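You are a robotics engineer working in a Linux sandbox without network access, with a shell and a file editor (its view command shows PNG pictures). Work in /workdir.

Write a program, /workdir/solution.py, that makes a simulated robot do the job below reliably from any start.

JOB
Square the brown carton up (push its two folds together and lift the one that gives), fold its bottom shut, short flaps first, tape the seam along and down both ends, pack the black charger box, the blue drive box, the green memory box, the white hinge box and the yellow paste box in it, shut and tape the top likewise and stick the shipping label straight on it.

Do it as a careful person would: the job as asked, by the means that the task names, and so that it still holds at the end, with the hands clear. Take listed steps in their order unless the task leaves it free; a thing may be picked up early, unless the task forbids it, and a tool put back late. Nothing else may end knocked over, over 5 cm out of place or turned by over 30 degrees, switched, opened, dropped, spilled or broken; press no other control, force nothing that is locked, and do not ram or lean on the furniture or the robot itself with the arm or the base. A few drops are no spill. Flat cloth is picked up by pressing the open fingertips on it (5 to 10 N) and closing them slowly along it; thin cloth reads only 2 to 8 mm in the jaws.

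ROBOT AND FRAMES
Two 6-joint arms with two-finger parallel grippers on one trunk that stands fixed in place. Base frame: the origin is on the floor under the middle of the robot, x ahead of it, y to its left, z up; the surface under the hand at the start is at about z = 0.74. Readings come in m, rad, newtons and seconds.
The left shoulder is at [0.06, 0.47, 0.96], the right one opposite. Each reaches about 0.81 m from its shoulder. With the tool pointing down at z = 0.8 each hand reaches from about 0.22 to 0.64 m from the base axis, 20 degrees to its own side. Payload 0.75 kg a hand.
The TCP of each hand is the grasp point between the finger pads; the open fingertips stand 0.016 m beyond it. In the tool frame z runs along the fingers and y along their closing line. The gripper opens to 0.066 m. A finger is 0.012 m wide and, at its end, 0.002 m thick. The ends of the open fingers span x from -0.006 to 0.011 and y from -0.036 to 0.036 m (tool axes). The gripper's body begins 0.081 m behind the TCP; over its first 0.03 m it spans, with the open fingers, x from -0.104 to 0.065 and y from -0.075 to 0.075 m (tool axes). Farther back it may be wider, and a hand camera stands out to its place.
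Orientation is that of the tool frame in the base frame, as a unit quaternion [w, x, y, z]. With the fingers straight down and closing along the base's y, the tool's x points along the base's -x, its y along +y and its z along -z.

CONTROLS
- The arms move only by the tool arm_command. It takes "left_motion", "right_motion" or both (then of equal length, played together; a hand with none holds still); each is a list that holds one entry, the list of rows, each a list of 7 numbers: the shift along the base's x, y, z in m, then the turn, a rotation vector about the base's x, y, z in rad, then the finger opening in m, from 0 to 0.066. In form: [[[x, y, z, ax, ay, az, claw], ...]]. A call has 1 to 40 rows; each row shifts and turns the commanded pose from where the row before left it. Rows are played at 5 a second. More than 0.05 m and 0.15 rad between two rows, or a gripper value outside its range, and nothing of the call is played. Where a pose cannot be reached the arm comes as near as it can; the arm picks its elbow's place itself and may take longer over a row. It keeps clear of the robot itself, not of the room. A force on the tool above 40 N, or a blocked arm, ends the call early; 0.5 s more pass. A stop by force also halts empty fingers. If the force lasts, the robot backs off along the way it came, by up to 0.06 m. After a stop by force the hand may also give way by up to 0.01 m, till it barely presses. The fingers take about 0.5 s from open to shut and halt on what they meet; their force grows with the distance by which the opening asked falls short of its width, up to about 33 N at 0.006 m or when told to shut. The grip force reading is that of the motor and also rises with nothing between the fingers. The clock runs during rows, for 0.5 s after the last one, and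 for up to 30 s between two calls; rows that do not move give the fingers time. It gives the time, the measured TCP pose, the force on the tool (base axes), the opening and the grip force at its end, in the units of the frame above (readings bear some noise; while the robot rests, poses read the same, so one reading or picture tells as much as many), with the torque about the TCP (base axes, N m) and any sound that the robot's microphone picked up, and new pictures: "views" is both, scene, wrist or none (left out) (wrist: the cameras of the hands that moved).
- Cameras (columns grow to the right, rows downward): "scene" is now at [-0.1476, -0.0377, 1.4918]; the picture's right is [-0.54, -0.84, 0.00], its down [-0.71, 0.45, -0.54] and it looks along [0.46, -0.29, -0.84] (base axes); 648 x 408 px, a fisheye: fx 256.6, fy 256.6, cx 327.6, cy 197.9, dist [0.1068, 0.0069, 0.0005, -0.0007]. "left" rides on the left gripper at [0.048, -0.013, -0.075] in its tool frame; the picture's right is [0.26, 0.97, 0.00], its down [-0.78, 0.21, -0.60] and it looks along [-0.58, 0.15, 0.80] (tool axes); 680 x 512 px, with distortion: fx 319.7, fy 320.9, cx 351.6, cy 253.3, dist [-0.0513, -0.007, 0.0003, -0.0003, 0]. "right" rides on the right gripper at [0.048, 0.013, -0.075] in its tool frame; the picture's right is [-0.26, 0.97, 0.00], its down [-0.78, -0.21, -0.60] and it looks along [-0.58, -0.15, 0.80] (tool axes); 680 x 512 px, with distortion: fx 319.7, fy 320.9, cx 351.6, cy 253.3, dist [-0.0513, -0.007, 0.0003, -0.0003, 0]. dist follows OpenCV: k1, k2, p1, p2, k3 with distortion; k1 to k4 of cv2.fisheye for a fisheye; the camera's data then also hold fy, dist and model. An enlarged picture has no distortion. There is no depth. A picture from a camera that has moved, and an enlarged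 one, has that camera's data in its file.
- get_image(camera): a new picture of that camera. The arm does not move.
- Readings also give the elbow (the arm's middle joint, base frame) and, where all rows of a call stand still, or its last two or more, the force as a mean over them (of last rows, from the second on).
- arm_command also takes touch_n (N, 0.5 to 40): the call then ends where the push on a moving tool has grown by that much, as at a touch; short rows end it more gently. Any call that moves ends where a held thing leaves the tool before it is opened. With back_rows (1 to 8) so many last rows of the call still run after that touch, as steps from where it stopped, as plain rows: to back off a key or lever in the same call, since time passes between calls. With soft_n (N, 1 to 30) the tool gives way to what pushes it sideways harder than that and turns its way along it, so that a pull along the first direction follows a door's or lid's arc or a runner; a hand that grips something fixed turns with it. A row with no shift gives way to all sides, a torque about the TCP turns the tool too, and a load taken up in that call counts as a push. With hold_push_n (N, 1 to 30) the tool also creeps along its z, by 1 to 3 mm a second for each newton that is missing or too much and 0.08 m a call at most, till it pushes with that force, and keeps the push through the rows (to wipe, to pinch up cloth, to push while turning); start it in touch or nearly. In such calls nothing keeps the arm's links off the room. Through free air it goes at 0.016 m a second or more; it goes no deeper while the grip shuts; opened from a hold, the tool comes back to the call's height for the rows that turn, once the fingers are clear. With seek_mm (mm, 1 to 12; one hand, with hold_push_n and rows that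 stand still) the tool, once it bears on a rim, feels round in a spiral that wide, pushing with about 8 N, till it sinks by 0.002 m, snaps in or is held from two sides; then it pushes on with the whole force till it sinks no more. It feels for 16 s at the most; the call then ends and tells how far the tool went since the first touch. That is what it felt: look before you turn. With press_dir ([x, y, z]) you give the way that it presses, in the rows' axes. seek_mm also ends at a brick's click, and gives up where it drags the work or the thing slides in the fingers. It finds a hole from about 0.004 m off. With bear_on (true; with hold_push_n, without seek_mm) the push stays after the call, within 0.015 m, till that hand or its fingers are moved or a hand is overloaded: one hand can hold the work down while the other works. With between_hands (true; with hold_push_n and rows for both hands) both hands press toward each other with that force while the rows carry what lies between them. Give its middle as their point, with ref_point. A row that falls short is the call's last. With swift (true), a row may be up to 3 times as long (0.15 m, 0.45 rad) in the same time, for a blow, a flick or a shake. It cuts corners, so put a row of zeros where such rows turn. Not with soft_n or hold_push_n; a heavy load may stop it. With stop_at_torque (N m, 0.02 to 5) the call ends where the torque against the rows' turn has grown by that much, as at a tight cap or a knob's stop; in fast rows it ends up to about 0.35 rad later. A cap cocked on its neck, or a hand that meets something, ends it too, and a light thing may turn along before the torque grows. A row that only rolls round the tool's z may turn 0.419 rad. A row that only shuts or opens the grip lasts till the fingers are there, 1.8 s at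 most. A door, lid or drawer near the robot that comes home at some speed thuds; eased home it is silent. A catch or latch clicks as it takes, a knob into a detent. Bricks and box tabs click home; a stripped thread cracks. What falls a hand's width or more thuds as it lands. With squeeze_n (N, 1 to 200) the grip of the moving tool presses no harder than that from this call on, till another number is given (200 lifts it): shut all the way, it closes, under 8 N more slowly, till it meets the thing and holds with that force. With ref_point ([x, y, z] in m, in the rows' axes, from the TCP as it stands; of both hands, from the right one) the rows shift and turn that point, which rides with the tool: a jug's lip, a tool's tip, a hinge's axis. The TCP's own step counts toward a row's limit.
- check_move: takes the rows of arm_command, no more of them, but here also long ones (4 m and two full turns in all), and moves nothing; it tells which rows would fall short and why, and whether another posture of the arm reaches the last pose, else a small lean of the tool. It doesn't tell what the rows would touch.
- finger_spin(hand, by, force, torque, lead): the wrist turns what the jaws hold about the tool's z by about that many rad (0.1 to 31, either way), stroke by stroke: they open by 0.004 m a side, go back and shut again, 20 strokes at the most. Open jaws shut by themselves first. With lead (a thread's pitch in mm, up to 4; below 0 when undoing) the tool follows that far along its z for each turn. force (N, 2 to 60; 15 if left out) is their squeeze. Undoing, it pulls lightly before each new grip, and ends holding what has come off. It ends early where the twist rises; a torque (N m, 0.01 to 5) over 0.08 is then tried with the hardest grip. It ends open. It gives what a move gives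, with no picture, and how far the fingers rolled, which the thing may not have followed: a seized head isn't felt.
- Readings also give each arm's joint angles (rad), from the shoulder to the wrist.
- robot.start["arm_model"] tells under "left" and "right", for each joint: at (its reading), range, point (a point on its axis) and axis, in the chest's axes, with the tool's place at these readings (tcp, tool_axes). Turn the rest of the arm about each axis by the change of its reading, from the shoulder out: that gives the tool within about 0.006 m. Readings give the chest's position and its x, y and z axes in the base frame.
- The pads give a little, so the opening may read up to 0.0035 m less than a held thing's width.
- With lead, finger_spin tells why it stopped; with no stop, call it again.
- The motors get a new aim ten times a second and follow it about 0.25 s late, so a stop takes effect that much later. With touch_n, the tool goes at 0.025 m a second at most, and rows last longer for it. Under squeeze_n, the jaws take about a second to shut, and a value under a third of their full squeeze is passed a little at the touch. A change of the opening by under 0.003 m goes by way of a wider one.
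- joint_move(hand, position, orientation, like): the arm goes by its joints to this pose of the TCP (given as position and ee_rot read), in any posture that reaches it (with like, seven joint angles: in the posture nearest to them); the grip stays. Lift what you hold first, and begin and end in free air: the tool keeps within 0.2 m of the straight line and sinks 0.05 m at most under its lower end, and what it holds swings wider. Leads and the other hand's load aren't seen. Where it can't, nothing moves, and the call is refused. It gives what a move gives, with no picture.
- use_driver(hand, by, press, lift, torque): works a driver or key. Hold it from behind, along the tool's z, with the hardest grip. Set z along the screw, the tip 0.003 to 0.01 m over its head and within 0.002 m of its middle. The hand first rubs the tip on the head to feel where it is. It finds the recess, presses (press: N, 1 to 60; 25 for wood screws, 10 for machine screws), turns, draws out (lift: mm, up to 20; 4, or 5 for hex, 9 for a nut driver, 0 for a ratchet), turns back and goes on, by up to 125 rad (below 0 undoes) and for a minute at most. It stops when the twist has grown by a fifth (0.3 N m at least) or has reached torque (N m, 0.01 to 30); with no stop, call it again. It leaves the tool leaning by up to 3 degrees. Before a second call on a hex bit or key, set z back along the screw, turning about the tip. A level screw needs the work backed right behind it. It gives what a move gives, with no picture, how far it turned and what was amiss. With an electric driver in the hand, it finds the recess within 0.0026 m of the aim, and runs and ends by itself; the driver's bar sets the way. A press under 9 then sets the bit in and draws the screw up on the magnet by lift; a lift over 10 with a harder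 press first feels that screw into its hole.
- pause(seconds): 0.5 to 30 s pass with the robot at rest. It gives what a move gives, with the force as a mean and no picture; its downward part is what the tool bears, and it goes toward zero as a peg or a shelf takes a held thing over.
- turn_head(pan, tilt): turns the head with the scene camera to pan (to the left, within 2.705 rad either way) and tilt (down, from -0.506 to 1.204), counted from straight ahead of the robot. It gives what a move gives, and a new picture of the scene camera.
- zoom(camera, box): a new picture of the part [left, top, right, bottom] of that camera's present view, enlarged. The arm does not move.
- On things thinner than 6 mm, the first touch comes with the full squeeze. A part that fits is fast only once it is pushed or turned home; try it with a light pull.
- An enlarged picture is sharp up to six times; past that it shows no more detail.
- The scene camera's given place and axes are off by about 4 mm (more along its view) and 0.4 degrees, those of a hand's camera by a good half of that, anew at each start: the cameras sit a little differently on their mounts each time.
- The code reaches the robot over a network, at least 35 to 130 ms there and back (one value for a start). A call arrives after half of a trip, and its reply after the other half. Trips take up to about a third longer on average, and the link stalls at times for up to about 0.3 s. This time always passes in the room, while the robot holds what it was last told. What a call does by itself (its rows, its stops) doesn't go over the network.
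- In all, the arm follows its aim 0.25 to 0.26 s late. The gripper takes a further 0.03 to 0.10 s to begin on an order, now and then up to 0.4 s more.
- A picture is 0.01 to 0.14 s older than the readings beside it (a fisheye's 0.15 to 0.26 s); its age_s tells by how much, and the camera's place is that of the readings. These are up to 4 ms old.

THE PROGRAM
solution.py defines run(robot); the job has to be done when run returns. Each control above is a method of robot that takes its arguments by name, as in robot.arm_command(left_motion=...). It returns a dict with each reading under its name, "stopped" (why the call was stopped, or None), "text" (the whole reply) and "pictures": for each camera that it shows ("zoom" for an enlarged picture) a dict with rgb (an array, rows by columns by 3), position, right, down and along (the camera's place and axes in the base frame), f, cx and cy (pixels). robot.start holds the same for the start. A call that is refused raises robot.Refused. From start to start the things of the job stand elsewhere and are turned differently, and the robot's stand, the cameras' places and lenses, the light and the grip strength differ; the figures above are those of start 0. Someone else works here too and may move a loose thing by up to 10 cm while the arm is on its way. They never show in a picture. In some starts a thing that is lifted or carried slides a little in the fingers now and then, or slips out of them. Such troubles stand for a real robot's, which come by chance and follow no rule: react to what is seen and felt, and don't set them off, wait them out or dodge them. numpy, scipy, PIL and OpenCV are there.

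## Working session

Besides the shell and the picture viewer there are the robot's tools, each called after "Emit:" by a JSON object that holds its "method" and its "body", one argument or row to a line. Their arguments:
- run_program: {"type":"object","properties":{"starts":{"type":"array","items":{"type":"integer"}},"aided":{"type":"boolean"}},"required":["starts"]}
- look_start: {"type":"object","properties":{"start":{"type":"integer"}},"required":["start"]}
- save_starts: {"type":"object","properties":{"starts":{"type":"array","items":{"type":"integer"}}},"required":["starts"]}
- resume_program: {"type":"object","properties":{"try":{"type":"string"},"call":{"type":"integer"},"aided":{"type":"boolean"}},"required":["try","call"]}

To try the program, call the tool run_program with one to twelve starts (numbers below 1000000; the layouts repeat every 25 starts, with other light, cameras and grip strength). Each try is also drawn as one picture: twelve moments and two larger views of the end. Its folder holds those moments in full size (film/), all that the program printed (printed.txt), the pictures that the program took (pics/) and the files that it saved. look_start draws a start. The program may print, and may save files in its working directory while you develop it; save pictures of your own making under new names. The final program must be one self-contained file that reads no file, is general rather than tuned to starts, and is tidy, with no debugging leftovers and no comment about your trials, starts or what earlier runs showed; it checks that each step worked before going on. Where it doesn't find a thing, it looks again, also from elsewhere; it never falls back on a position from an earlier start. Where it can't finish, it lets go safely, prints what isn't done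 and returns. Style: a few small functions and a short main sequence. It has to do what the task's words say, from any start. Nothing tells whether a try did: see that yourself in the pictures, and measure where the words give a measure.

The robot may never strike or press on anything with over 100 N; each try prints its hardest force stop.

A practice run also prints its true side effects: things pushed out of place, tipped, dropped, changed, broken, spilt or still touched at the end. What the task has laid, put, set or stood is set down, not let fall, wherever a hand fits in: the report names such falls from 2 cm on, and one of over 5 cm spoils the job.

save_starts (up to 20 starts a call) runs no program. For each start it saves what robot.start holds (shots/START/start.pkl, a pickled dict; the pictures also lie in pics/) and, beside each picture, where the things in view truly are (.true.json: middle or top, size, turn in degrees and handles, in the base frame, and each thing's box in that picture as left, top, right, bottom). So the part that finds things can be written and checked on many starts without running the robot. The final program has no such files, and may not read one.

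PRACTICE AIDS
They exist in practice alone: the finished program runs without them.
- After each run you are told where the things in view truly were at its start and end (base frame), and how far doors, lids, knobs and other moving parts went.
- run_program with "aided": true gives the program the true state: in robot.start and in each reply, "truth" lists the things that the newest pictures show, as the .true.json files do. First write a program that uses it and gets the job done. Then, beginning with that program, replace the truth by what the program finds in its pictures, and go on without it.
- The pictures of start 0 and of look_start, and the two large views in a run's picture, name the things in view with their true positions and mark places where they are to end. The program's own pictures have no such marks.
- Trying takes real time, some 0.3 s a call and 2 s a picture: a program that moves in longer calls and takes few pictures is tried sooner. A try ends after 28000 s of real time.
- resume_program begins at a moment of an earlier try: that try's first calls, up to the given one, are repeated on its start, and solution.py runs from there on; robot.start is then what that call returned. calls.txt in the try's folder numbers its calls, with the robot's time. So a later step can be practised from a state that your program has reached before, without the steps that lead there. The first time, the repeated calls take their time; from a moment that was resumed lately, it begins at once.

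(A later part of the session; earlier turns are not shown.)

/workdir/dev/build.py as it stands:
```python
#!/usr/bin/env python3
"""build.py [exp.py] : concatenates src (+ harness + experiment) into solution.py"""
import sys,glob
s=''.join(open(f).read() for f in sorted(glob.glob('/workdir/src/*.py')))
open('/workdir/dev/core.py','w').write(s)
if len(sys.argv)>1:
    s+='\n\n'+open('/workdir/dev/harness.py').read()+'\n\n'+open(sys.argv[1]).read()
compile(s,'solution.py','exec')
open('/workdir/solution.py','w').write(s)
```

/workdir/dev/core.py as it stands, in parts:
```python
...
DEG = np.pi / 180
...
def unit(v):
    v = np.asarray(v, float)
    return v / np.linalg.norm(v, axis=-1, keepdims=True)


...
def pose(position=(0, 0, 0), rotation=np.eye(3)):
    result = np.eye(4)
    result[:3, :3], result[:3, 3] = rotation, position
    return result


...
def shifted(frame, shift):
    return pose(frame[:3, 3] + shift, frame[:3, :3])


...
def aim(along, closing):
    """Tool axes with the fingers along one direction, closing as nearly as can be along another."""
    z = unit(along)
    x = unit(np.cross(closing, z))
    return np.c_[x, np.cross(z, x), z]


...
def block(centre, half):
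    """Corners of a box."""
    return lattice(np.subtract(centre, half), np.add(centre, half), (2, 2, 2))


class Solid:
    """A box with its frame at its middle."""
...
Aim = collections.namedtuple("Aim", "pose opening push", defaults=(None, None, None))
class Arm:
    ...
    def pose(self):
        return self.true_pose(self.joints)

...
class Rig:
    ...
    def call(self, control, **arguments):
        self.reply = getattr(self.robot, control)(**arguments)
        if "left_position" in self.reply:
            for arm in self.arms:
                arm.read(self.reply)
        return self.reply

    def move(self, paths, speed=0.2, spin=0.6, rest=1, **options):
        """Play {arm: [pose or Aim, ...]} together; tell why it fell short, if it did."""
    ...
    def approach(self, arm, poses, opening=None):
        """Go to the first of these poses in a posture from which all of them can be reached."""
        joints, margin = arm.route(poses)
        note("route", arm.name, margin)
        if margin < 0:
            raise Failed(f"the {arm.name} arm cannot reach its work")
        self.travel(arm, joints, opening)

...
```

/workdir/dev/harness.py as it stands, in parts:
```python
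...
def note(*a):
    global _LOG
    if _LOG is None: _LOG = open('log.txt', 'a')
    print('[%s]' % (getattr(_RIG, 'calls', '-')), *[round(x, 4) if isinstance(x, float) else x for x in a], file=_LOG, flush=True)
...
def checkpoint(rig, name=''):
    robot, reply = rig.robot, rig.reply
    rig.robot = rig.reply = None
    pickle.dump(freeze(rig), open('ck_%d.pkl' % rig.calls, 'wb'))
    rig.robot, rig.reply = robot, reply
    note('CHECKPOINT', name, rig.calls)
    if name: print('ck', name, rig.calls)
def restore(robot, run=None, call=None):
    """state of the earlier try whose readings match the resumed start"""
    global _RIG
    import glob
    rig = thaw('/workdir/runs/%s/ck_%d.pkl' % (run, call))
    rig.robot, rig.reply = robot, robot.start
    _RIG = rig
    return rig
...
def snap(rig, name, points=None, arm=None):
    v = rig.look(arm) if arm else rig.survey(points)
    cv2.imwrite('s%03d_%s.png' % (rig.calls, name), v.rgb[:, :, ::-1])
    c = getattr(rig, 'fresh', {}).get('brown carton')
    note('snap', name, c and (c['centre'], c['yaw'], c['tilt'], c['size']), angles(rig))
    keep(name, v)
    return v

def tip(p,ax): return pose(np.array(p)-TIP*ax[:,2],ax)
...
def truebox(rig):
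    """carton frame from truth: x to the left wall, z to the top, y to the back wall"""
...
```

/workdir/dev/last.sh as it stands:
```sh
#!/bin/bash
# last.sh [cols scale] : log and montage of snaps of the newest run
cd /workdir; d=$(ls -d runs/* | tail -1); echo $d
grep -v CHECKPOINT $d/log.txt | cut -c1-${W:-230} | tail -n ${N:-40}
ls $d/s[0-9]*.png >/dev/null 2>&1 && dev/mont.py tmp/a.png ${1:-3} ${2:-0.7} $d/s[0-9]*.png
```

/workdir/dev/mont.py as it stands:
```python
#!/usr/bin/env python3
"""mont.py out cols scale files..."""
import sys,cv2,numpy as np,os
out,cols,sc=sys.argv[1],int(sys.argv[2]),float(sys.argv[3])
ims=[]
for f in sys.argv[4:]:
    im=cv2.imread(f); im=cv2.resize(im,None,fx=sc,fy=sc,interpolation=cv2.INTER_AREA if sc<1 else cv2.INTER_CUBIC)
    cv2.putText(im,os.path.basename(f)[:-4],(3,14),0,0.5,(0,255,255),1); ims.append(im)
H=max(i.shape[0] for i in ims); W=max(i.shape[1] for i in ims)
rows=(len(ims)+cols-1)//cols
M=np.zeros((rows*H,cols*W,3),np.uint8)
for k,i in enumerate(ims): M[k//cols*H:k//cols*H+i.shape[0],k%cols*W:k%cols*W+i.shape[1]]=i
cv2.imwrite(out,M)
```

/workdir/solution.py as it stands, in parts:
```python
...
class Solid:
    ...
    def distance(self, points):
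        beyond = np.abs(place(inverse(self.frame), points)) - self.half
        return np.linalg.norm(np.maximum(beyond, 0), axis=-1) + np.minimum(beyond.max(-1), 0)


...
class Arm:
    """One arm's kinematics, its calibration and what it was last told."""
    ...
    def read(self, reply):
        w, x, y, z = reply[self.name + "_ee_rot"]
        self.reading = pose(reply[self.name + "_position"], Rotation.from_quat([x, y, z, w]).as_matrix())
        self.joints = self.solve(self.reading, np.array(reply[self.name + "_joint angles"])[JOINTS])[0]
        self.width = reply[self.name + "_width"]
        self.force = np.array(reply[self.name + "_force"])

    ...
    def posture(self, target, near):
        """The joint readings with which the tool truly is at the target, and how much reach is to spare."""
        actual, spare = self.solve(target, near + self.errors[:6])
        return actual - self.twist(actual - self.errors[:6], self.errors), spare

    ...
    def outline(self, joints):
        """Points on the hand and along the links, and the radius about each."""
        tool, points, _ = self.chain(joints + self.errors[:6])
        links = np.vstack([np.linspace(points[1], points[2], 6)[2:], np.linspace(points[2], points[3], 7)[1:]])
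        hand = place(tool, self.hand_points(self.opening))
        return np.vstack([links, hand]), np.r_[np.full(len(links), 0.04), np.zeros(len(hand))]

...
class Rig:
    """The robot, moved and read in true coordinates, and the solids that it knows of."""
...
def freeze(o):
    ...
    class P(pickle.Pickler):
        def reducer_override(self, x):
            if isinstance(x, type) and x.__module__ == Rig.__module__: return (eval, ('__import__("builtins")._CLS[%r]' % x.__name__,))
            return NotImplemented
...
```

```bash
cd /workdir; W=200 dev/last.sh 3 0.6
```

```text
runs/033_start19
[70] box [ 0.464 -0.055  0.834] [ 0.01  1.   -0.  ] [ 1.   -0.01 -0.  ] 89.7
[70] route left 0.2766
[70] way left 0 0.0383 0.025 [ 0.451  0.612  2.07  -0.646 -1.2   -1.247]
[71] t174  L p[0.462 0.125 0.892] e[ 1  1 -1] r0.3 F[0 0 2] w66.1 [ 0.4  0.6  2.1 -0.7 -1.2 -1.2] 
[71] route right 0.2752
[71] way right 0 0.0259 0.0204 [ 0.159  0.559  2.222 -0.894 -1.348 -1.234]
[72] t181  R p[ 0.458 -0.235  0.891] e[1 0 1] r0.2 F[1 1 1] w65.9 [ 0.2  0.6  2.2 -0.9 -1.3 -1.2] 
[73] t182  L p[0.459 0.104 0.859] e[0 1 1] r0.3 F[-2  1  2] w66.1  R p[ 0.455 -0.213  0.859] e[-1  0  1] r0.4 F[-2 -1  2] w65.9  
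[74] t184  L p[0.46  0.085 0.86 ] e[2 2 1] r0.4 F[-4 12  4] w66.0  R p[ 0.457 -0.197  0.86 ] e[ 2 -4  1] r0.7 F[ -4 -11   2] w65.9  
[75] snap a ([0.47, -0.054, 0.742], -91.0, 0, [0.24, 0.101, 0.004]) {'rw': 90, 'lw': 90, 'lbf': 0, 'rbf': 0, 'rtf': 0, 'ltf': 0, 'bw': 89, 'bbf': 0}
[76] t188  L p[0.48  0.084 0.967] e[ 2  2 -3] r0.4 F[-4 11  0] w66.1 [ 0.5  0.4  1.8 -1.2 -0.8  0.1] R p[ 0.476 -0.197  0.97 ] e[ 0 -3 -2] r0.4 F[ -4 -11   0] w65.9 [ 0.2  0.3  2.  -1.3 -0.9  0.1] 
[77] snap b ([0.4, -0.054, 0.882], -91.0, 45, [0.24, 0.101, 0.004]) {'rw': 90, 'lw': 90, 'lbf': 0, 'rbf': 0, 'rtf': 0, 'ltf': 0, 'bw': 89, 'bbf': 0}
[78] t192  L p[0.46  0.043 0.924] e[ 5  5 -3] r0.5 F[ 1 10  1] w66.1  R p[ 0.454 -0.239  0.927] e[-1 -1 -3] r0.8 F[ 4 -9 -2] w65.9  
[79] snap c ([0.34, -0.096, 0.923], -91.0, 90, [0.24, 0.101, 0.004]) {'rw': 91, 'lw': 91, 'lbf': 0, 'rbf': 0, 'rtf': 0, 'ltf': 0, 'bw': 88, 'bbf': 0}
[79] box [ 0.432 -0.095  0.922] [ 0.02  1.   -0.01] [-0.01 -0.01 -1.  ] 91.9
[80] t194  L p[0.459 0.043 0.885] e[ 4  5 -2] r0.5 F[1 9 2] w66.1  R p[ 0.454 -0.239  0.888] e[-1 -1 -2] r0.6 F[ 0 -9  1] w65.9  
[81] snap d ([0.339, -0.097, 0.884], -91.0, 90, [0.24, 0.101, 0.004]) {'rw': 91, 'lw': 91, 'lbf': 0, 'rbf': 0, 'rtf': 0, 'ltf': 0, 'bw': 88, 'bbf': 0}
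[81] box [ 0.431 -0.096  0.883] [ 0.02  1.   -0.01] [-0.01 -0.01 -1.  ] 91.8
[82] t196  L p[0.455 0.068 0.886] e[ 0  0 -1] r0.2 F[ 4 -3 -3] w66.1  R p[ 0.454 -0.27   0.891] e[-1 -2  1] r0.2 F[ 3  1 -2] w65.9  
[83] snap e ([0.339, -0.098, 0.881], -91.0, 90, [0.24, 0.101, 0.004]) {'lw': 91, 'rw': 91, 'rbf': 0, 'lbf': 0, 'ltf': 0, 'rtf': 0, 'bw': 88, 'bbf': 0}
[83] box [ 0.431 -0.097  0.881] [ 0.02  1.   -0.  ] [-0. -0. -1.] 91.5
```

View /workdir/tmp/a.png

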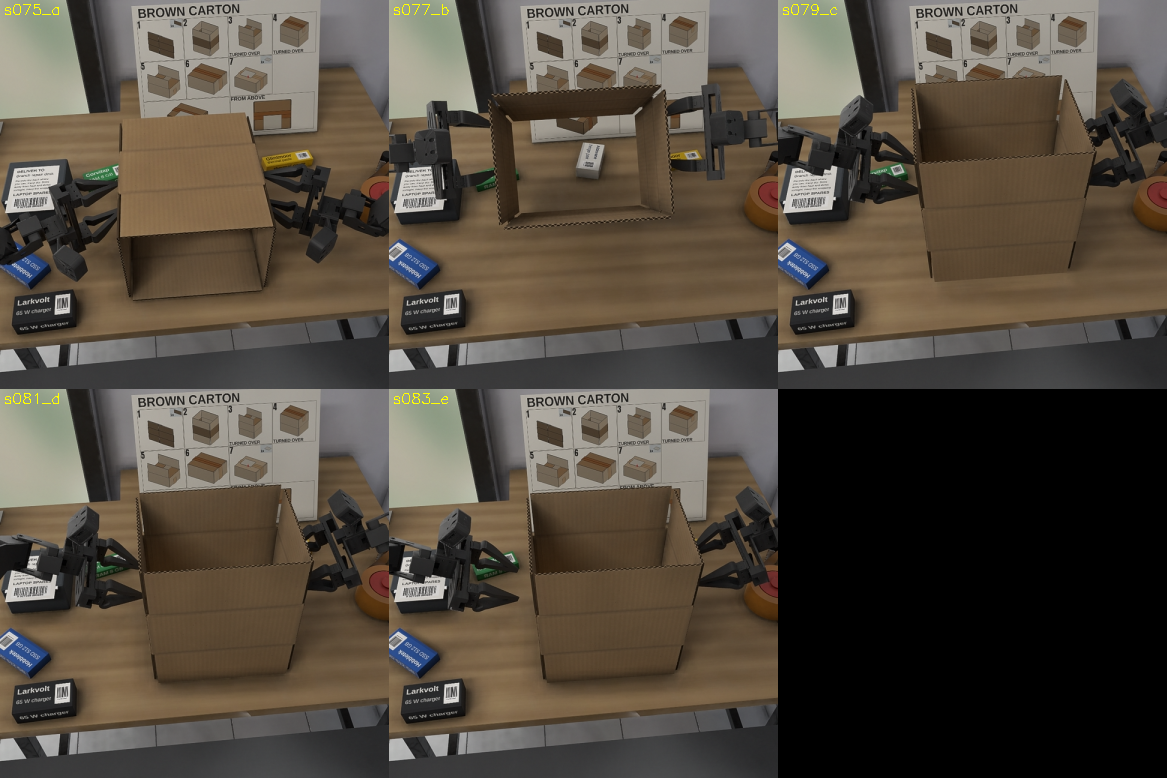

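```bash
cd /workdir
cat > dev/e.py <<'EOF'
def upbox(rig):
    """level frame on top of the standing carton (at long flap hinge height), y along the long axis to the left"""
    B,a=truebox(rig); y=unit(B[:3,0]*[1,1,0]); y=y*np.sign(y[1]+1e-3)
    return pose(B[:3,3]+0.0505*Z,np.c_[np.cross(y,Z),y,Z])
def run(robot):
    rig=restore(robot,'033_start19',83); L,R=rig.arms
    U=upbox(rig); W=U[:3,:3]
    rig.world['carton']=Solid(U@pose([0,0,-0.05]),[0.0935,0.1235,0.141])
    def flap(arm,phi,r,f,tilt=20,off=0):
        s=arm.side; a=phi*DEG; along=np.array([0,-s*np.sin(a),np.cos(a)]); out=np.array([0,s*np.cos(a),np.sin(a)])
        ax=aim([0,-s*np.sin(tilt*DEG),-np.cos(tilt*DEG)],s*X)
        reach=0.006*abs(ax[:,0]@out)
        return Aim(U@tip(np.array([0,s*0.12,-0.0035])+r*along+(0.0035+reach+off)*out,ax),None,W@(-f*out))
    note(flap(L,0,.07,0).pose[:3,0],flap(R,0,.07,0).pose[:3,0])
    for arm in rig.arms:
        rig.approach(arm,[flap(arm,0,0.075,0,40,0.035).pose]+[flap(arm,p,0.065,0).pose for p in (0,45,90,135)],0.04)
    box=block([0.44,-0.1,0.88],[0.12,0.2,0.14])
    rig.move({arm:[flap(arm,0,0.075,0,35,0.003)]+[flap(arm,p,0.072,2*p/45,35-p/3) for p in (15,30,45)] for arm in rig.arms},speed=0.06,rest=2)
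    snap(rig,'a',box)
    rig.move({arm:[flap(arm,p,0.07,2.5) for p in (60,75,90)] for arm in rig.arms},speed=0.06,rest=2)
    snap(rig,'b',box)
    rig.move({arm:[flap(arm,p,0.065,2.5) for p in (105,120,135)] for arm in rig.arms},speed=0.06,rest=2)
    snap(rig,'c',box); checkpoint(rig,'short135')
    rig.call('pause',seconds=6)
    rig.move({arm:[flap(arm,p,0.065,0) for p in (115,95,75)] for arm in rig.arms},speed=0.08,rest=2)
    snap(rig,'d',box); checkpoint(rig,'short')
EOF
dev/build.py dev/e.py
```

```text
(no output)
```

Emit:
{"method": "resume_program", "body": {
  "try": "033_start19",
  "call": 83,
  "aided": true
}}

```text
start 19: the program crashed; ended at 196 s after 0 calls; force stops 0; side effects: none; picture: runs/034_start19/film.png
truly, at the start (base frame, m): brown carton middle [0.46, -0.025, 0.742], turned -90.0 degrees; black charger box middle [0.313, 0.214, 0.758], turned -87.0 degrees; brown carton inside top [0.415, -0.025, 0.833], turned -90.0 degrees; blue drive box middle [0.425, 0.274, 0.751], turned 50.0 degrees; green memory box middle [0.642, 0.118, 0.749], turned -72.0 degrees; white hinge box middle [0.668, -0.095, 0.754], turned 164.0 degrees; yellow paste box middle [0.648, -0.287, 0.751], turned -82.0 degrees; shipping label middle [0.558, 0.25, 0.815], turned -90.0 degrees; brown carton back bottom flap middle [0.364, -0.205, 0.752], turned to 0.0 degrees (shut 90.0, open 0.0); label feeder middle [0.581, 0.25, 0.777], turned -90.0 degrees; brown carton back wall middle [0.46, -0.205, 0.752], turned to 178.0 degrees (shut 90.0, open 0.0); brown carton front bottom flap middle [0.364, -0.025, 0.742], turned to 0.0 degrees (shut 90.0, open 0.0); brown carton left bottom flap middle [0.368, 0.005, 0.749], turned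 to 0.0 degrees (shut 90.0, open 0.0); lithium cell middle [0.396, 0.393, 0.755], turned 90.0 degrees; lithium cell middle [0.434, 0.393, 0.755], turned -90.0 degrees; brown carton left wall middle [0.46, 0.005, 0.749], turned to 2.0 degrees (shut 90.0, open 0.0)
truly, at the end (base frame, m): brown carton middle [0.339, -0.098, 0.881], turned -91.0 degrees; black charger box middle [0.313, 0.214, 0.758], turned -87.0 degrees; brown carton inside top [0.431, -0.099, 0.926], turned -91.0 degrees; blue drive box middle [0.425, 0.274, 0.751], turned 50.0 degrees; green memory box middle [0.642, 0.118, 0.749], turned -72.0 degrees; white hinge box middle [0.668, -0.095, 0.754], turned 164.0 degrees; yellow paste box middle [0.648, -0.287, 0.751], turned -82.0 degrees; shipping label middle [0.558, 0.25, 0.815], turned -90.0 degrees; brown carton left wall middle [0.433, 0.025, 0.881], turned to 91.3 degrees (shut 90.0, open 0.0); brown carton right wall middle [0.429, -0.219, 0.881], turned to 91.3 degrees (shut 90.0, open 0.0); brown carton right bottom flap middle [0.429, -0.219, 0.974], turned to 0.0 degrees (shut 90.0, open 0.0); brown carton left bottom flap middle [0.433, 0.025, 0.974], turned to -0.0 degrees (shut 90.0, open 0.0); brown carton left top flap middle [0.433, 0.025, 0.789], turned to -0.0 degrees (shut 90.0, open 0.0); brown carton right top flap middle [0.429, -0.219, 0.789], turned to 0.0 degrees (shut 90.0, open 0.0); brown carton back wall middle [0.523, -0.097, 0.881], turned to 88.7 degrees (shut 90.0, open 0.0); brown carton back bottom flap middle [0.523, -0.097, 0.978], turned to 0.0 degrees (shut 90.0, open 0.0)
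truly, parts that move: brown carton back bottom flap turns from 90 (shut) to 0 (open) degrees: 0 at the start, 0 to 0 on the way, 0 at the end; brown carton back wall turns from 90 (shut) to 0 (open) degrees: 178 at the start, 87.8 to 178 on the way, 88.7 at the end; brown carton front bottom flap turns from 90 (shut) to 0 (open) degrees: 0 at the start, 0 to 0.1 on the way, 0.1 at the end; brown carton left bottom flap turns from 90 (shut) to 0 (open) degrees: 0 at the start, 0 to 0 on the way, -0 at the end; brown carton left wall turns from 90 (shut) to 0 (open) degrees: 2 at the start, 2 to 92.2 on the way, 91.3 at the end; brown carton right wall turns from 90 (shut) to 0 (open) degrees: 89.5 at the start, 89.5 to 92.2 on the way, 91.3 at the end; brown carton right top flap turns from 90 (shut) to 0 (open) degrees: 0 at the start, 0 to 0 on the way, 0 at the end; brown carton right bottom flap turns from 90 (shut) to 0 (open) degrees: 0 at the start, 0 to 0 on the way, 0 at the end
Traceback (most recent call last):
  File "solution.py", line 718, in run
    rig.approach(arm,[flap(arm,0,0.075,0,40,0.035).pose]+[flap(arm,p,0.065,0).pose for p in (0,45,90,135)],0.04)
    ~~~~~~~~~~~~^^^^^^^^^^^^^^^^^^^^^^^^^^^^^^^^^^^^^^^^^^^^^^^^^^^^^^^^^^^^^^^^^^^^^^^^^^^^^^^^^^^^^^^^^^^^^^^^
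  File "solution.py", line 413, in approach
    raise Failed(f"the {arm.name} arm cannot reach its work")
<run_path>.Failed: the left arm cannot reach its work
```

```bash
cd /workdir; W=200 dev/last.sh 4 0.55
```

```text
runs/034_start19
[83] box [ 0.431 -0.097  0.881] [ 0.02  1.   -0.  ] [-0. -0. -1.] 91.5
[83] [ 0.019  0.94  -0.342] [-0.019 -0.94  -0.342]
[83] route left -0.0584
```

View /workdir/tmp/a.png

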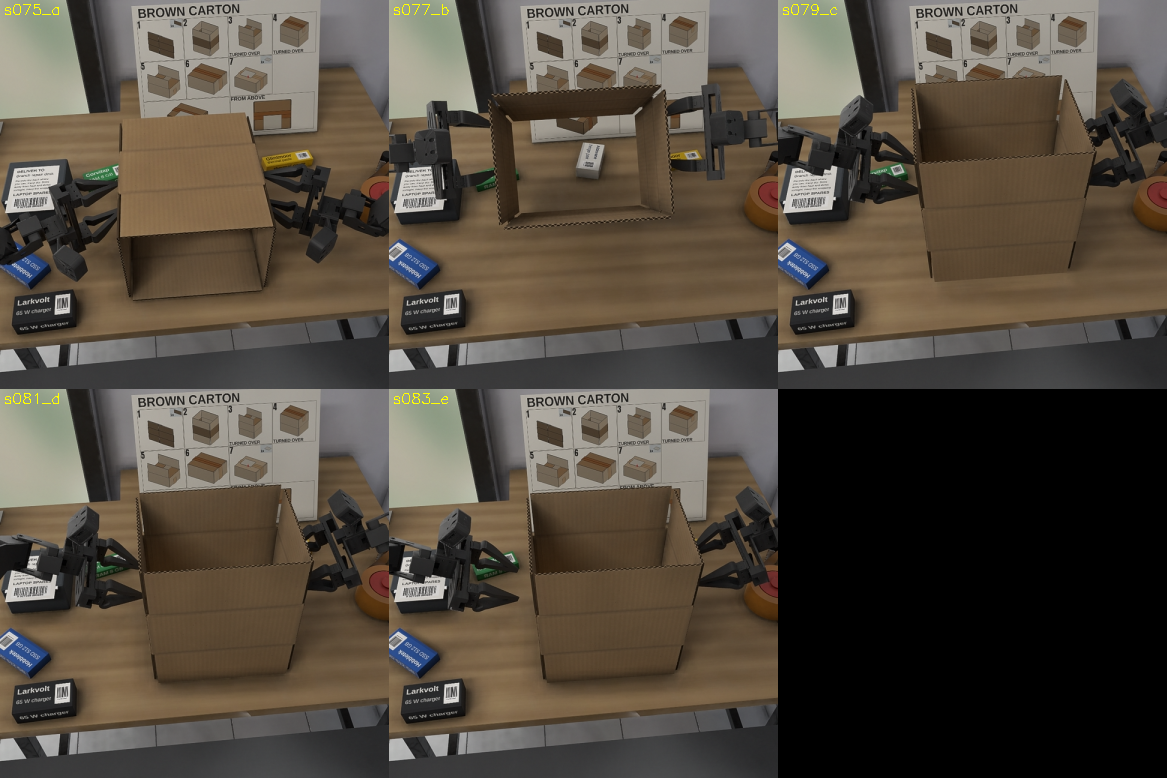

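```bash
cd /workdir; cat > dev/dry.py <<'EOF'
#!/usr/bin/env python3
"""dry run of solution.py (dev build that begins with restore): kinematics only; prints margins and clearances"""
import sys,os,types
os.makedirs('/workdir/tmp/dry',exist_ok=True); os.chdir('/workdir/tmp/dry')
g={'__name__':'sol'}; exec(compile(open('/workdir/solution.py').read(),'solution.py','exec'),g); globals().update({k:v for k,v in g.items() if not k.startswith('__')})
def patch(g,verbose=True):
    np=g['np']; Rig=g['Rig']; Arm=g['Arm']; worst={}
    row=Arm.row
    def myrow(self,aim):
        before=self.plan; r=row(self,aim); q,sp=self.posture(aim.pose,self.plan); rig=g['_RIG']
        m=min(15*sp-0.1,(q-self.limits[0]).min(),(self.limits[1]-q).min(),0.9-np.abs(q-before).max())
        pts,rad=self.outline(q); d=min((float((s.distance(pts)-rad).min()),n) for n,s in rig.world.items() if n not in ('carton',))
        w=worst.setdefault(self.name,[9,(9,'')]); w[0]=min(w[0],m); w[1]=min(w[1],d); return r
    Arm.row=myrow
    def call(self,control,**k):
        g['_RIG']=self; self.calls=getattr(self,'calls',0)+1
        for a in self.arms: a.joints=a.plan; a.reading=a.command; a.width=a.opening
        if worst:
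            oa,ob=(a.outline(a.plan) for a in self.arms); ap=(np.linalg.norm(oa[0][:,None]-ob[0][None],axis=2)-oa[1][:,None]-ob[1][None]).min()
            bad=any(w[0]<0.03 or w[1][0]<0.005 for w in worst.values()) or ap<0.02
            if bad or '-v' in sys.argv: print(self.calls,{n[0]:'m%.2f c%.3f %s'%(w[0],*w[1]) for n,w in worst.items()},'apart %.3f'%ap)
        worst.clear(); return {'stopped':None,'text':''}
    Rig.call=call
    for n in ('snap','wz','gunsnap','keep','checkpoint'): g[n]=lambda *a,**k:None
    Rig.look=Rig.survey=lambda *a,**k:None
    g['note']=lambda *a: print(*[round(x,3) if isinstance(x,float) else x for x in a]) if '-v' in sys.argv or (a and isinstance(a[0],str) and a[0]=='route' and a[2]<0.05) else None
patch(g); g['run'](types.SimpleNamespace(start={})); print('dry ok')
EOF
chmod +x dev/dry.py
python3 - <<'EOF'
s=open('/workdir/dev/e.py').read()
s=s.replace("def flap(arm,phi,r,f,tilt=20,off=0):\n","def flap(arm,phi,r,f,off=0):\n        tilt=min(50,155-phi)\n")
s=s.replace("flap(arm,0,0.075,0,40,0.035)","flap(arm,0,0.075,0,0.035)").replace("flap(arm,0,0.075,0,35,0.003)","flap(arm,0,0.075,0,0.003)").replace("2*p/45,35-p/3)","2*p/45)")
open('/workdir/dev/e.py','w').write(s)
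EOF
sed -i 's/^ls \$d/rm -f tmp\/a.png; ls $d/' dev/last.sh
dev/build.py dev/e.py; dev/dry.py -v
```

```text
box [ 0.431 -0.097  0.881] [ 0.02  1.   -0.  ] [-0. -0. -1.] 91.5
[ 0.013  0.643 -0.766] [-0.013 -0.643 -0.766]
route left 0.222
way left 10 0.026 0.022 [ 0.535  0.33   1.507  0.977  0.998 -1.401]
84 {'l': 'm0.62 c0.062 label feeder'} apart 0.334
route right 0.184
way right 0 0.027 0.025 [ 0.101  0.087  1.853 -2.125 -1.246  1.409]
85 {'r': 'm0.59 c0.108 roll'} apart 0.317
86 {'l': 'm0.69 c0.170 trunk', 'r': 'm0.61 c0.193 trunk'} apart 0.136
87 {'l': 'm0.59 c0.161 trunk', 'r': 'm0.80 c0.188 trunk'} apart 0.092
88 {'l': 'm0.26 c0.139 trunk', 'r': 'm0.35 c0.146 table'} apart 0.006
90 {'l': 'm0.45 c0.147 trunk', 'r': 'm0.50 c0.152 table'} apart 0.110
dry ok
```

```bash
cd /workdir; sed -i 's/flap(arm,p,0.065,2.5) for p in (105,120,135)/flap(arm,p,r,2.5) for p,r in ((105,.064),(120,.058),(135,.055))/; s/flap(arm,p,0.065,0) for p in (115,95,75)/flap(arm,p,0.058,0) for p in (115,95,75)/' dev/e.py; dev/build.py dev/e.py; dev/dry.py
```

```text
dry ok
```

Emit:
{"method": "resume_program", "body": {
  "try": "033_start19",
  "call": 83,
  "aided": true
}}

```text
start 19: the program ran to its end; ended at 220 s after 11 calls; force stops 0; side effects: none; picture: runs/035_start19/film.png
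truly, at the start (base frame, m): brown carton middle [0.46, -0.025, 0.742], turned -90.0 degrees; black charger box middle [0.313, 0.214, 0.758], turned -87.0 degrees; brown carton inside top [0.415, -0.025, 0.833], turned -90.0 degrees; blue drive box middle [0.425, 0.274, 0.751], turned 50.0 degrees; green memory box middle [0.642, 0.118, 0.749], turned -72.0 degrees; white hinge box middle [0.668, -0.095, 0.754], turned 164.0 degrees; yellow paste box middle [0.648, -0.287, 0.751], turned -82.0 degrees; shipping label middle [0.558, 0.25, 0.815], turned -90.0 degrees; brown carton back bottom flap middle [0.364, -0.205, 0.752], turned to 0.0 degrees (shut 90.0, open 0.0); label feeder middle [0.581, 0.25, 0.777], turned -90.0 degrees; brown carton back wall middle [0.46, -0.205, 0.752], turned to 178.0 degrees (shut 90.0, open 0.0); brown carton front bottom flap middle [0.364, -0.025, 0.742], turned to 0.0 degrees (shut 90.0, open 0.0); brown carton left bottom flap middle [0.368, 0.005, 0.749], turned to 0.0 degrees (shut 90.0, open 0.0); lithium cell middle [0.396, 0.393, 0.755], turned 90.0 degrees; lithium cell middle [0.434, 0.393, 0.755], turned -90.0 degrees; brown carton left wall middle [0.46, 0.005, 0.749], turned to 2.0 degrees (shut 90.0, open 0.0)
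truly, at the end (base frame, m): brown carton middle [0.341, -0.093, 0.881], turned -91.0 degrees; black charger box middle [0.313, 0.214, 0.758], turned -87.0 degrees; blue drive box middle [0.425, 0.274, 0.751], turned 50.0 degrees; green memory box middle [0.642, 0.118, 0.749], turned -72.0 degrees; white hinge box middle [0.668, -0.095, 0.754], turned 164.0 degrees; yellow paste box middle [0.648, -0.287, 0.751], turned -82.0 degrees; shipping label middle [0.558, 0.25, 0.815], turned -90.0 degrees; brown carton right bottom flap middle [0.432, -0.172, 0.939], turned to 77.0 degrees (shut 90.0, open 0.0); brown carton left bottom flap middle [0.434, -0.017, 0.94], turned to 74.6 degrees (shut 90.0, open 0.0); brown carton right wall middle [0.431, -0.216, 0.881], turned to 89.8 degrees (shut 90.0, open 0.0); brown carton left wall middle [0.435, 0.027, 0.881], turned to 89.8 degrees (shut 90.0, open 0.0); brown carton back bottom flap middle [0.525, -0.096, 0.978], turned to 0.0 degrees (shut 90.0, open 0.0); brown carton front bottom flap middle [0.341, -0.093, 0.978], turned to 0.1 degrees (shut 90.0, open 0.0); brown carton back wall middle [0.525, -0.096, 0.881], turned to 90.2 degrees (shut 90.0, open 0.0); brown carton right top flap middle [0.431, -0.216, 0.789], turned to 0.0 degrees (shut 90.0, open 0.0); brown carton left top flap middle [0.435, 0.027, 0.789], turned to -0.0 degrees (shut 90.0, open 0.0)
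truly, parts that move: brown carton back bottom flap turns from 90 (shut) to 0 (open) degrees: 0 at the start, 0 to 0 on the way, 0 at the end; brown carton back wall turns from 90 (shut) to 0 (open) degrees: 178 at the start, 88.7 to 178 on the way, 90.2 at the end; brown carton front bottom flap turns from 90 (shut) to 0 (open) degrees: 0 at the start, 0 to 0.1 on the way, 0.1 at the end; brown carton left bottom flap turns from 90 (shut) to 0 (open) degrees: 0 at the start, 0 to 124.6 on the way, 74.6 at the end; brown carton left wall turns from 90 (shut) to 0 (open) degrees: 2 at the start, 2 to 91.3 on the way, 89.8 at the end; brown carton right wall turns from 90 (shut) to 0 (open) degrees: 91.3 at the start, 89.7 to 91.3 on the way, 89.8 at the end; brown carton right bottom flap turns from 90 (shut) to 0 (open) degrees: 0 at the start, 0 to 128.8 on the way, 77 at the end; brown carton left top flap turns from 90 (shut) to 0 (open) degrees: -0 at the start, -0 to -0 on the way, -0 at the end
ck short135 91
ck short 94
```

```bash
cd /workdir; W=200 dev/last.sh 4 0.55
```

```text
runs/035_start19
[83] box [ 0.431 -0.097  0.881] [ 0.02  1.   -0.  ] [-0. -0. -1.] 91.5
[83] [ 0.013  0.643 -0.766] [-0.013 -0.643 -0.766]
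[83] route left 0.2219
[83] way left 10 0.0256 0.0218 [ 0.535  0.33   1.507  0.977  0.998 -1.401]
[84] t201  L p[0.429 0.08  1.013] e[1 2 0] r0.3 F[ 0  0 -3] w40.0 [ 0.5  0.3  1.5  1.   1.  -1.4] 
[84] route right 0.1838
[84] way right 0 0.0267 0.025 [ 0.101  0.087  1.853 -2.125 -1.246  1.409]
[85] t203  R p[ 0.426 -0.273  1.014] e[-2 -1  1] r0.2 F[ 0 -1 -4] w40.0  
[86] t206  L p[ 0.437 -0.01   0.993] e[5 3 1] r0.6 F[-4  7  2] w40.0  R p[ 0.432 -0.186  0.994] e[ 2 -4  2] r0.5 F[-4 -5  3] w40.2  
[87] snap a ([0.343, -0.093, 0.881], -91.0, 90, [0.24, 0.101, 0.004]) {'rbf': 41, 'lbf': 40, 'rw': 89, 'lw': 89, 'bbf': 0, 'fbf': 0, 'bw': 90, 'rtf': 0}
[88] t208  L p[ 0.435 -0.034  0.951] e[4 1 5] r0.8 F[ 1 -1  5] w39.9  R p[ 0.43  -0.159  0.949] e[0 0 2] r0.3 F[ 2 -1  5] w40.1  
[89] snap b ([0.341, -0.093, 0.881], -91.0, 90, [0.24, 0.101, 0.004]) {'rbf': 86, 'lbf': 82, 'rw': 89, 'lw': 89, 'bbf': 0, 'fbf': 0, 'bw': 90, 'rtf': 0, 'ltf': 0}
[90] t211  L p[ 0.433 -0.018  0.915] e[ 1 -1  4] r1.0 F[-4  3  3] w40.1  R p[ 0.429 -0.177  0.914] e[0 0 3] r0.5 F[-3  0  3] w40.1  
[91] snap c ([0.341, -0.093, 0.881], -91.0, 90, [0.24, 0.101, 0.004]) {'rbf': 128, 'lbf': 124, 'rw': 89, 'lw': 89, 'bw': 90, 'bbf': 0, 'rtf': 0, 'fbf': 0, 'ltf': 0}
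[92] t218  L p[ 0.434 -0.019  0.914] e[ 1 -1  4] r0.9 F[-3  2  3] w40.1 [ 0.8  0.8  0.8  0.3  1.2 -0.8] R p[ 0.43  -0.177  0.914] e[1 1 3] r0.4 F[-3  0  2] w40.1 [ 0.5  0.3  1.6 -2.7 -1.   2. ] {'seco
[93] t220  L p[ 0.433 -0.022  0.963] e[ 1 -2  3] r0.4 F[ 4 -4 -1] w40.1  R p[ 0.428 -0.175  0.96 ] e[-1  0  0] r0.2 F[ 0  0 -3] w40.1  
[94] snap d ([0.341, -0.093, 0.881], -91.0, 90, [0.24, 0.101, 0.004]) {'rbf': 77, 'lbf': 74, 'rw': 89, 'lw': 89, 'bbf': 0, 'fbf': 0, 'bw': 90, 'rtf': 0, 'ltf': 0}
```

View /workdir/tmp/a.png

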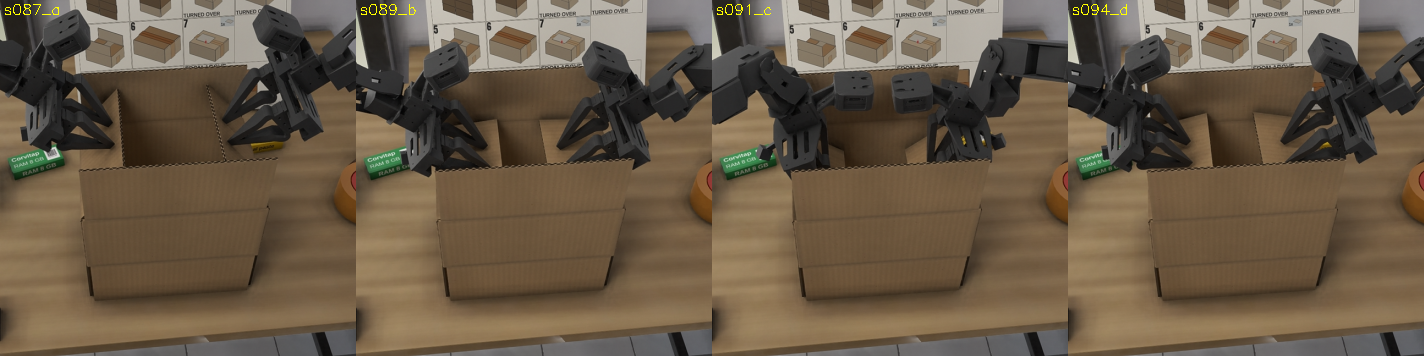

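```bash
cd /workdir
cat >> dev/harness.py <<'EOF'
def upbox(rig):
    """level frame on top of the standing carton (at long flap hinge height), y along the long axis to the left"""
    B,a=truebox(rig); y=unit(B[:3,0]*[1,1,0]); y=y*np.sign(y[1]+1e-3)
    return pose(B[:3,3]+0.0505*Z,np.c_[np.cross(y,Z),y,Z])
EOF
cat > dev/e.py <<'EOF'
def run(robot):
    rig=restore(robot,'035_start19',94); L,R=rig.arms
    U=upbox(rig); W=U[:3,:3]
    rig.world['carton']=Solid(U@pose([0,0,-0.05]),[0.0935,0.1235,0.141])
    def flap(arm,phi,r,f,off=0):
        tilt=min(50,155-phi)
        s=arm.side; a=phi*DEG; along=np.array([0,-s*np.sin(a),np.cos(a)]); out=np.array([0,s*np.cos(a),np.sin(a)])
        ax=aim([0,-s*np.sin(tilt*DEG),-np.cos(tilt*DEG)],-s*X)
        reach=0.006*abs(ax[:,0]@out)
        return Aim(U@tip(np.array([0,s*0.12,-0.0035])+r*along+(0.0035+reach+off)*out,ax),None,W@(-f*out))
    rig.move({arm:[shifted(arm.goal,[0,arm.side*0.09,0.09])] for arm in rig.arms})
    box=block([0.44,-0.1,0.88],[0.12,0.2,0.14])
    snap(rig,'a',box)
    for arm in rig.arms:
        rig.approach(arm,[flap(arm,0,0.085,0,0.035).pose]+[flap(arm,p,0.065,0).pose for p in (45,90,150)],0.04)
    rig.move({arm:[flap(arm,p,0.07,f) for p,f in ((10,0),(40,0),(60,0),(75,1),(90,2),(105,3),(120,3),(135,4))] for arm in rig.arms},speed=0.1,rest=2)
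    snap(rig,'b',box)
    rig.move({arm:[flap(arm,p,0.065,4) for p in (150,)] for arm in rig.arms},speed=0.06,rest=2)
    snap(rig,'c',box); checkpoint(rig,'short150')
    rig.call('pause',seconds=8)
    rig.move({arm:[flap(arm,p,0.065,0) for p in (125,100,75,40,10)] for arm in rig.arms},speed=0.1,rest=2)
    snap(rig,'d',box); checkpoint(rig,'short')
EOF
dev/build.py dev/e.py; dev/dry.py
```

```text
route left -0.233Traceback (most recent call last):
  File "/workdir/dev/dry.py", line 27, in <module>
    patch(g); g['run'](types.SimpleNamespace(start={})); print('dry ok')
              ~~~~~~~~^^^^^^^^^^^^^^^^^^^^^^^^^^^^^^^^^
  File "solution.py", line 721, in run
    rig.approach(arm,[flap(arm,0,0.085,0,0.035).pose]+[flap(arm,p,0.065,0).pose for p in (45,90,150)],0.04)
    ~~~~~~~~~~~~^^^^^^^^^^^^^^^^^^^^^^^^^^^^^^^^^^^^^^^^^^^^^^^^^^^^^^^^^^^^^^^^^^^^^^^^^^^^^^^^^^^^^^^^^^^
  File "solution.py", line 413, in approach
    raise Failed(f"the {arm.name} arm cannot reach its work")
sol.Failed: the left arm cannot reach its work
```

Emit:
{"method": "resume_program", "body": {
  "try": "035_start19",
  "call": 94,
  "aided": true
}}

```text
start 19: the program crashed; ended at 222 s after 2 calls; force stops 0; side effects: none; picture: runs/036_start19/film.png
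truly, at the start (base frame, m): brown carton middle [0.46, -0.025, 0.742], turned -90.0 degrees; black charger box middle [0.313, 0.214, 0.758], turned -87.0 degrees; brown carton inside top [0.415, -0.025, 0.833], turned -90.0 degrees; blue drive box middle [0.425, 0.274, 0.751], turned 50.0 degrees; green memory box middle [0.642, 0.118, 0.749], turned -72.0 degrees; white hinge box middle [0.668, -0.095, 0.754], turned 164.0 degrees; yellow paste box middle [0.648, -0.287, 0.751], turned -82.0 degrees; shipping label middle [0.558, 0.25, 0.815], turned -90.0 degrees; brown carton back bottom flap middle [0.364, -0.205, 0.752], turned to 0.0 degrees (shut 90.0, open 0.0); label feeder middle [0.581, 0.25, 0.777], turned -90.0 degrees; brown carton back wall middle [0.46, -0.205, 0.752], turned to 178.0 degrees (shut 90.0, open 0.0); brown carton front bottom flap middle [0.364, -0.025, 0.742], turned to 0.0 degrees (shut 90.0, open 0.0); brown carton left bottom flap middle [0.368, 0.005, 0.749], turned to 0.0 degrees (shut 90.0, open 0.0); lithium cell middle [0.396, 0.393, 0.755], turned 90.0 degrees; lithium cell middle [0.434, 0.393, 0.755], turned -90.0 degrees; brown carton left wall middle [0.46, 0.005, 0.749], turned to 2.0 degrees (shut 90.0, open 0.0)
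truly, at the end (base frame, m): brown carton middle [0.341, -0.092, 0.881], turned -91.0 degrees; black charger box middle [0.313, 0.214, 0.758], turned -87.0 degrees; brown carton inside top [0.433, -0.094, 0.926], turned -91.0 degrees; blue drive box middle [0.425, 0.274, 0.751], turned 50.0 degrees; green memory box middle [0.642, 0.118, 0.749], turned -72.0 degrees; white hinge box middle [0.668, -0.095, 0.754], turned 164.0 degrees; yellow paste box middle [0.648, -0.287, 0.751], turned -82.0 degrees; shipping label middle [0.558, 0.25, 0.815], turned -90.0 degrees; brown carton left bottom flap middle [0.434, -0.017, 0.94], turned to 74.6 degrees (shut 90.0, open 0.0); brown carton right bottom flap middle [0.432, -0.172, 0.939], turned to 76.6 degrees (shut 90.0, open 0.0); brown carton left wall middle [0.435, 0.028, 0.881], turned to 89.5 degrees (shut 90.0, open 0.0); brown carton right wall middle [0.431, -0.216, 0.881], turned to 89.5 degrees (shut 90.0, open 0.0); brown carton back bottom flap middle [0.525, -0.096, 0.978], turned to 0.0 degrees (shut 90.0, open 0.0); brown carton front bottom flap middle [0.341, -0.092, 0.978], turned to 0.1 degrees (shut 90.0, open 0.0); brown carton back wall middle [0.525, -0.096, 0.881], turned to 90.5 degrees (shut 90.0, open 0.0); brown carton left top flap middle [0.435, 0.028, 0.789], turned to -0.0 degrees (shut 90.0, open 0.0)
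truly, parts that move: brown carton back bottom flap turns from 90 (shut) to 0 (open) degrees: 0 at the start, 0 to 0 on the way, 0 at the end; brown carton back wall turns from 90 (shut) to 0 (open) degrees: 178 at the start, 88.7 to 178 on the way, 90.5 at the end; brown carton front bottom flap turns from 90 (shut) to 0 (open) degrees: 0 at the start, 0 to 0.1 on the way, 0.1 at the end; brown carton left bottom flap turns from 90 (shut) to 0 (open) degrees: 0 at the start, 0 to 124.6 on the way, 74.6 at the end; brown carton left wall turns from 90 (shut) to 0 (open) degrees: 2 at the start, 2 to 91.3 on the way, 89.5 at the end; brown carton right wall turns from 90 (shut) to 0 (open) degrees: 91.3 at the start, 89.5 to 91.3 on the way, 89.5 at the end; brown carton right bottom flap turns from 90 (shut) to 0 (open) degrees: 0 at the start, 0 to 128.1 on the way, 76.6 at the end; brown carton left top flap turns from 90 (shut) to 0 (open) degrees: -0 at the start, -0 to -0 on the way, -0 at the end
Traceback (most recent call last):
  File "solution.py", line 721, in run
    rig.approach(arm,[flap(arm,0,0.085,0,0.035).pose]+[flap(arm,p,0.065,0).pose for p in (45,90,150)],0.04)
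    ~~~~~~~~~~~~^^^^^^^^^^^^^^^^^^^^^^^^^^^^^^^^^^^^^^^^^^^^^^^^^^^^^^^^^^^^^^^^^^^^^^^^^^^^^^^^^^^^^^^^^^^
  File "solution.py", line 413, in approach
    raise Failed(f"the {arm.name} arm cannot reach its work")
<run_path>.Failed: the left arm cannot reach its work
```

```bash
cd /workdir; W=200 dev/last.sh 4 0.55
```

```text
runs/036_start19
[94] box [ 0.433 -0.095  0.881] [ 0.02  1.   -0.  ] [-0. -0. -1.] 89.8
[95] t222  L p[0.433 0.07  1.048] e[ 1  0 -2] r0.3 F[ 4 -3  0] w39.9  R p[ 0.43  -0.266  1.051] e[1 0 1] r0.3 F[ 0  1 -2] w40.0  
[96] snap a ([0.341, -0.092, 0.881], -91.0, 90, [0.24, 0.101, 0.004]) {'lbf': 74, 'rbf': 76, 'lw': 89, 'rw': 89, 'bbf': 0, 'fbf': 0, 'bw': 90, 'ltf': 0, 'rtf': 0}
[96] route left -0.2325
```

```bash
cd /workdir; sed -i 's/tilt=min(50,155-phi)/tilt=min(50,max(14,155-phi))/; s/(45,90,150)/(45,90,145)/; s/for p in (150,)/for p in (145,)/' dev/e.py; dev/build.py dev/e.py; dev/dry.py
```

```text
route right 0.04
dry ok
```

Emit:
{"method": "resume_program", "body": {
  "try": "035_start19",
  "call": 94,
  "aided": true
}}

```text
start 19: the program ran to its end; ended at 259 s after 12 calls; force stops 0; side effects: none; picture: runs/037_start19/film.png
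truly, at the start (base frame, m): brown carton middle [0.46, -0.025, 0.742], turned -90.0 degrees; black charger box middle [0.313, 0.214, 0.758], turned -87.0 degrees; brown carton inside top [0.415, -0.025, 0.833], turned -90.0 degrees; blue drive box middle [0.425, 0.274, 0.751], turned 50.0 degrees; green memory box middle [0.642, 0.118, 0.749], turned -72.0 degrees; white hinge box middle [0.668, -0.095, 0.754], turned 164.0 degrees; yellow paste box middle [0.648, -0.287, 0.751], turned -82.0 degrees; shipping label middle [0.558, 0.25, 0.815], turned -90.0 degrees; brown carton back bottom flap middle [0.364, -0.205, 0.752], turned to 0.0 degrees (shut 90.0, open 0.0); label feeder middle [0.581, 0.25, 0.777], turned -90.0 degrees; brown carton back wall middle [0.46, -0.205, 0.752], turned to 178.0 degrees (shut 90.0, open 0.0); brown carton front bottom flap middle [0.364, -0.025, 0.742], turned to 0.0 degrees (shut 90.0, open 0.0); brown carton left bottom flap middle [0.368, 0.005, 0.749], turned to 0.0 degrees (shut 90.0, open 0.0); lithium cell middle [0.396, 0.393, 0.755], turned 90.0 degrees; lithium cell middle [0.434, 0.393, 0.755], turned -90.0 degrees; brown carton left wall middle [0.46, 0.005, 0.749], turned to 2.0 degrees (shut 90.0, open 0.0)
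truly, at the end (base frame, m): brown carton middle [0.341, -0.092, 0.881], turned -91.0 degrees; black charger box middle [0.313, 0.214, 0.758], turned -87.0 degrees; brown carton inside top [0.433, -0.094, 0.926], turned -91.0 degrees; blue drive box middle [0.425, 0.274, 0.751], turned 50.0 degrees; green memory box middle [0.642, 0.118, 0.749], turned -72.0 degrees; yellow paste box middle [0.648, -0.287, 0.751], turned -82.0 degrees; shipping label middle [0.558, 0.25, 0.815], turned -90.0 degrees; brown carton right bottom flap middle [0.432, -0.171, 0.934], turned to 83.3 degrees (shut 90.0, open 0.0); brown carton left bottom flap middle [0.434, -0.018, 0.933], turned to 84.1 degrees (shut 90.0, open 0.0); brown carton left wall middle [0.435, 0.028, 0.881], turned to 89.5 degrees (shut 90.0, open 0.0); brown carton right wall middle [0.431, -0.216, 0.881], turned to 89.5 degrees (shut 90.0, open 0.0); brown carton back bottom flap middle [0.525, -0.096, 0.978], turned to 0.0 degrees (shut 90.0, open 0.0); brown carton front bottom flap middle [0.341, -0.092, 0.978], turned to 0.1 degrees (shut 90.0, open 0.0); brown carton back wall middle [0.525, -0.096, 0.881], turned to 90.5 degrees (shut 90.0, open 0.0); brown carton left top flap middle [0.435, 0.028, 0.789], turned to -0.0 degrees (shut 90.0, open 0.0); brown carton right top flap middle [0.431, -0.216, 0.789], turned to 0.0 degrees (shut 90.0, open 0.0)
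truly, parts that move: brown carton back bottom flap turns from 90 (shut) to 0 (open) degrees: 0 at the start, 0 to 0 on the way, 0 at the end; brown carton back wall turns from 90 (shut) to 0 (open) degrees: 178 at the start, 90.5 to 178 on the way, 90.5 at the end; brown carton front bottom flap turns from 90 (shut) to 0 (open) degrees: 0 at the start, 0 to 0.1 on the way, 0.1 at the end; brown carton left bottom flap turns from 90 (shut) to 0 (open) degrees: 0 at the start, 0 to 138.2 on the way, 84.1 at the end; brown carton left wall turns from 90 (shut) to 0 (open) degrees: 2 at the start, 2 to 89.5 on the way, 89.5 at the end; brown carton right bottom flap turns from 90 (shut) to 0 (open) degrees: 76.6 at the start, 76.6 to 137.5 on the way, 83.3 at the end; brown carton right wall turns from 90 (shut) to 0 (open) degrees: 89.5 at the start, 89.5 to 89.5 on the way, 89.5 at the end; brown carton right top flap turns from 90 (shut) to 0 (open) degrees: 0 at the start, 0 to 0 on the way, 0 at the end
ck short150 103
ck short 106
```

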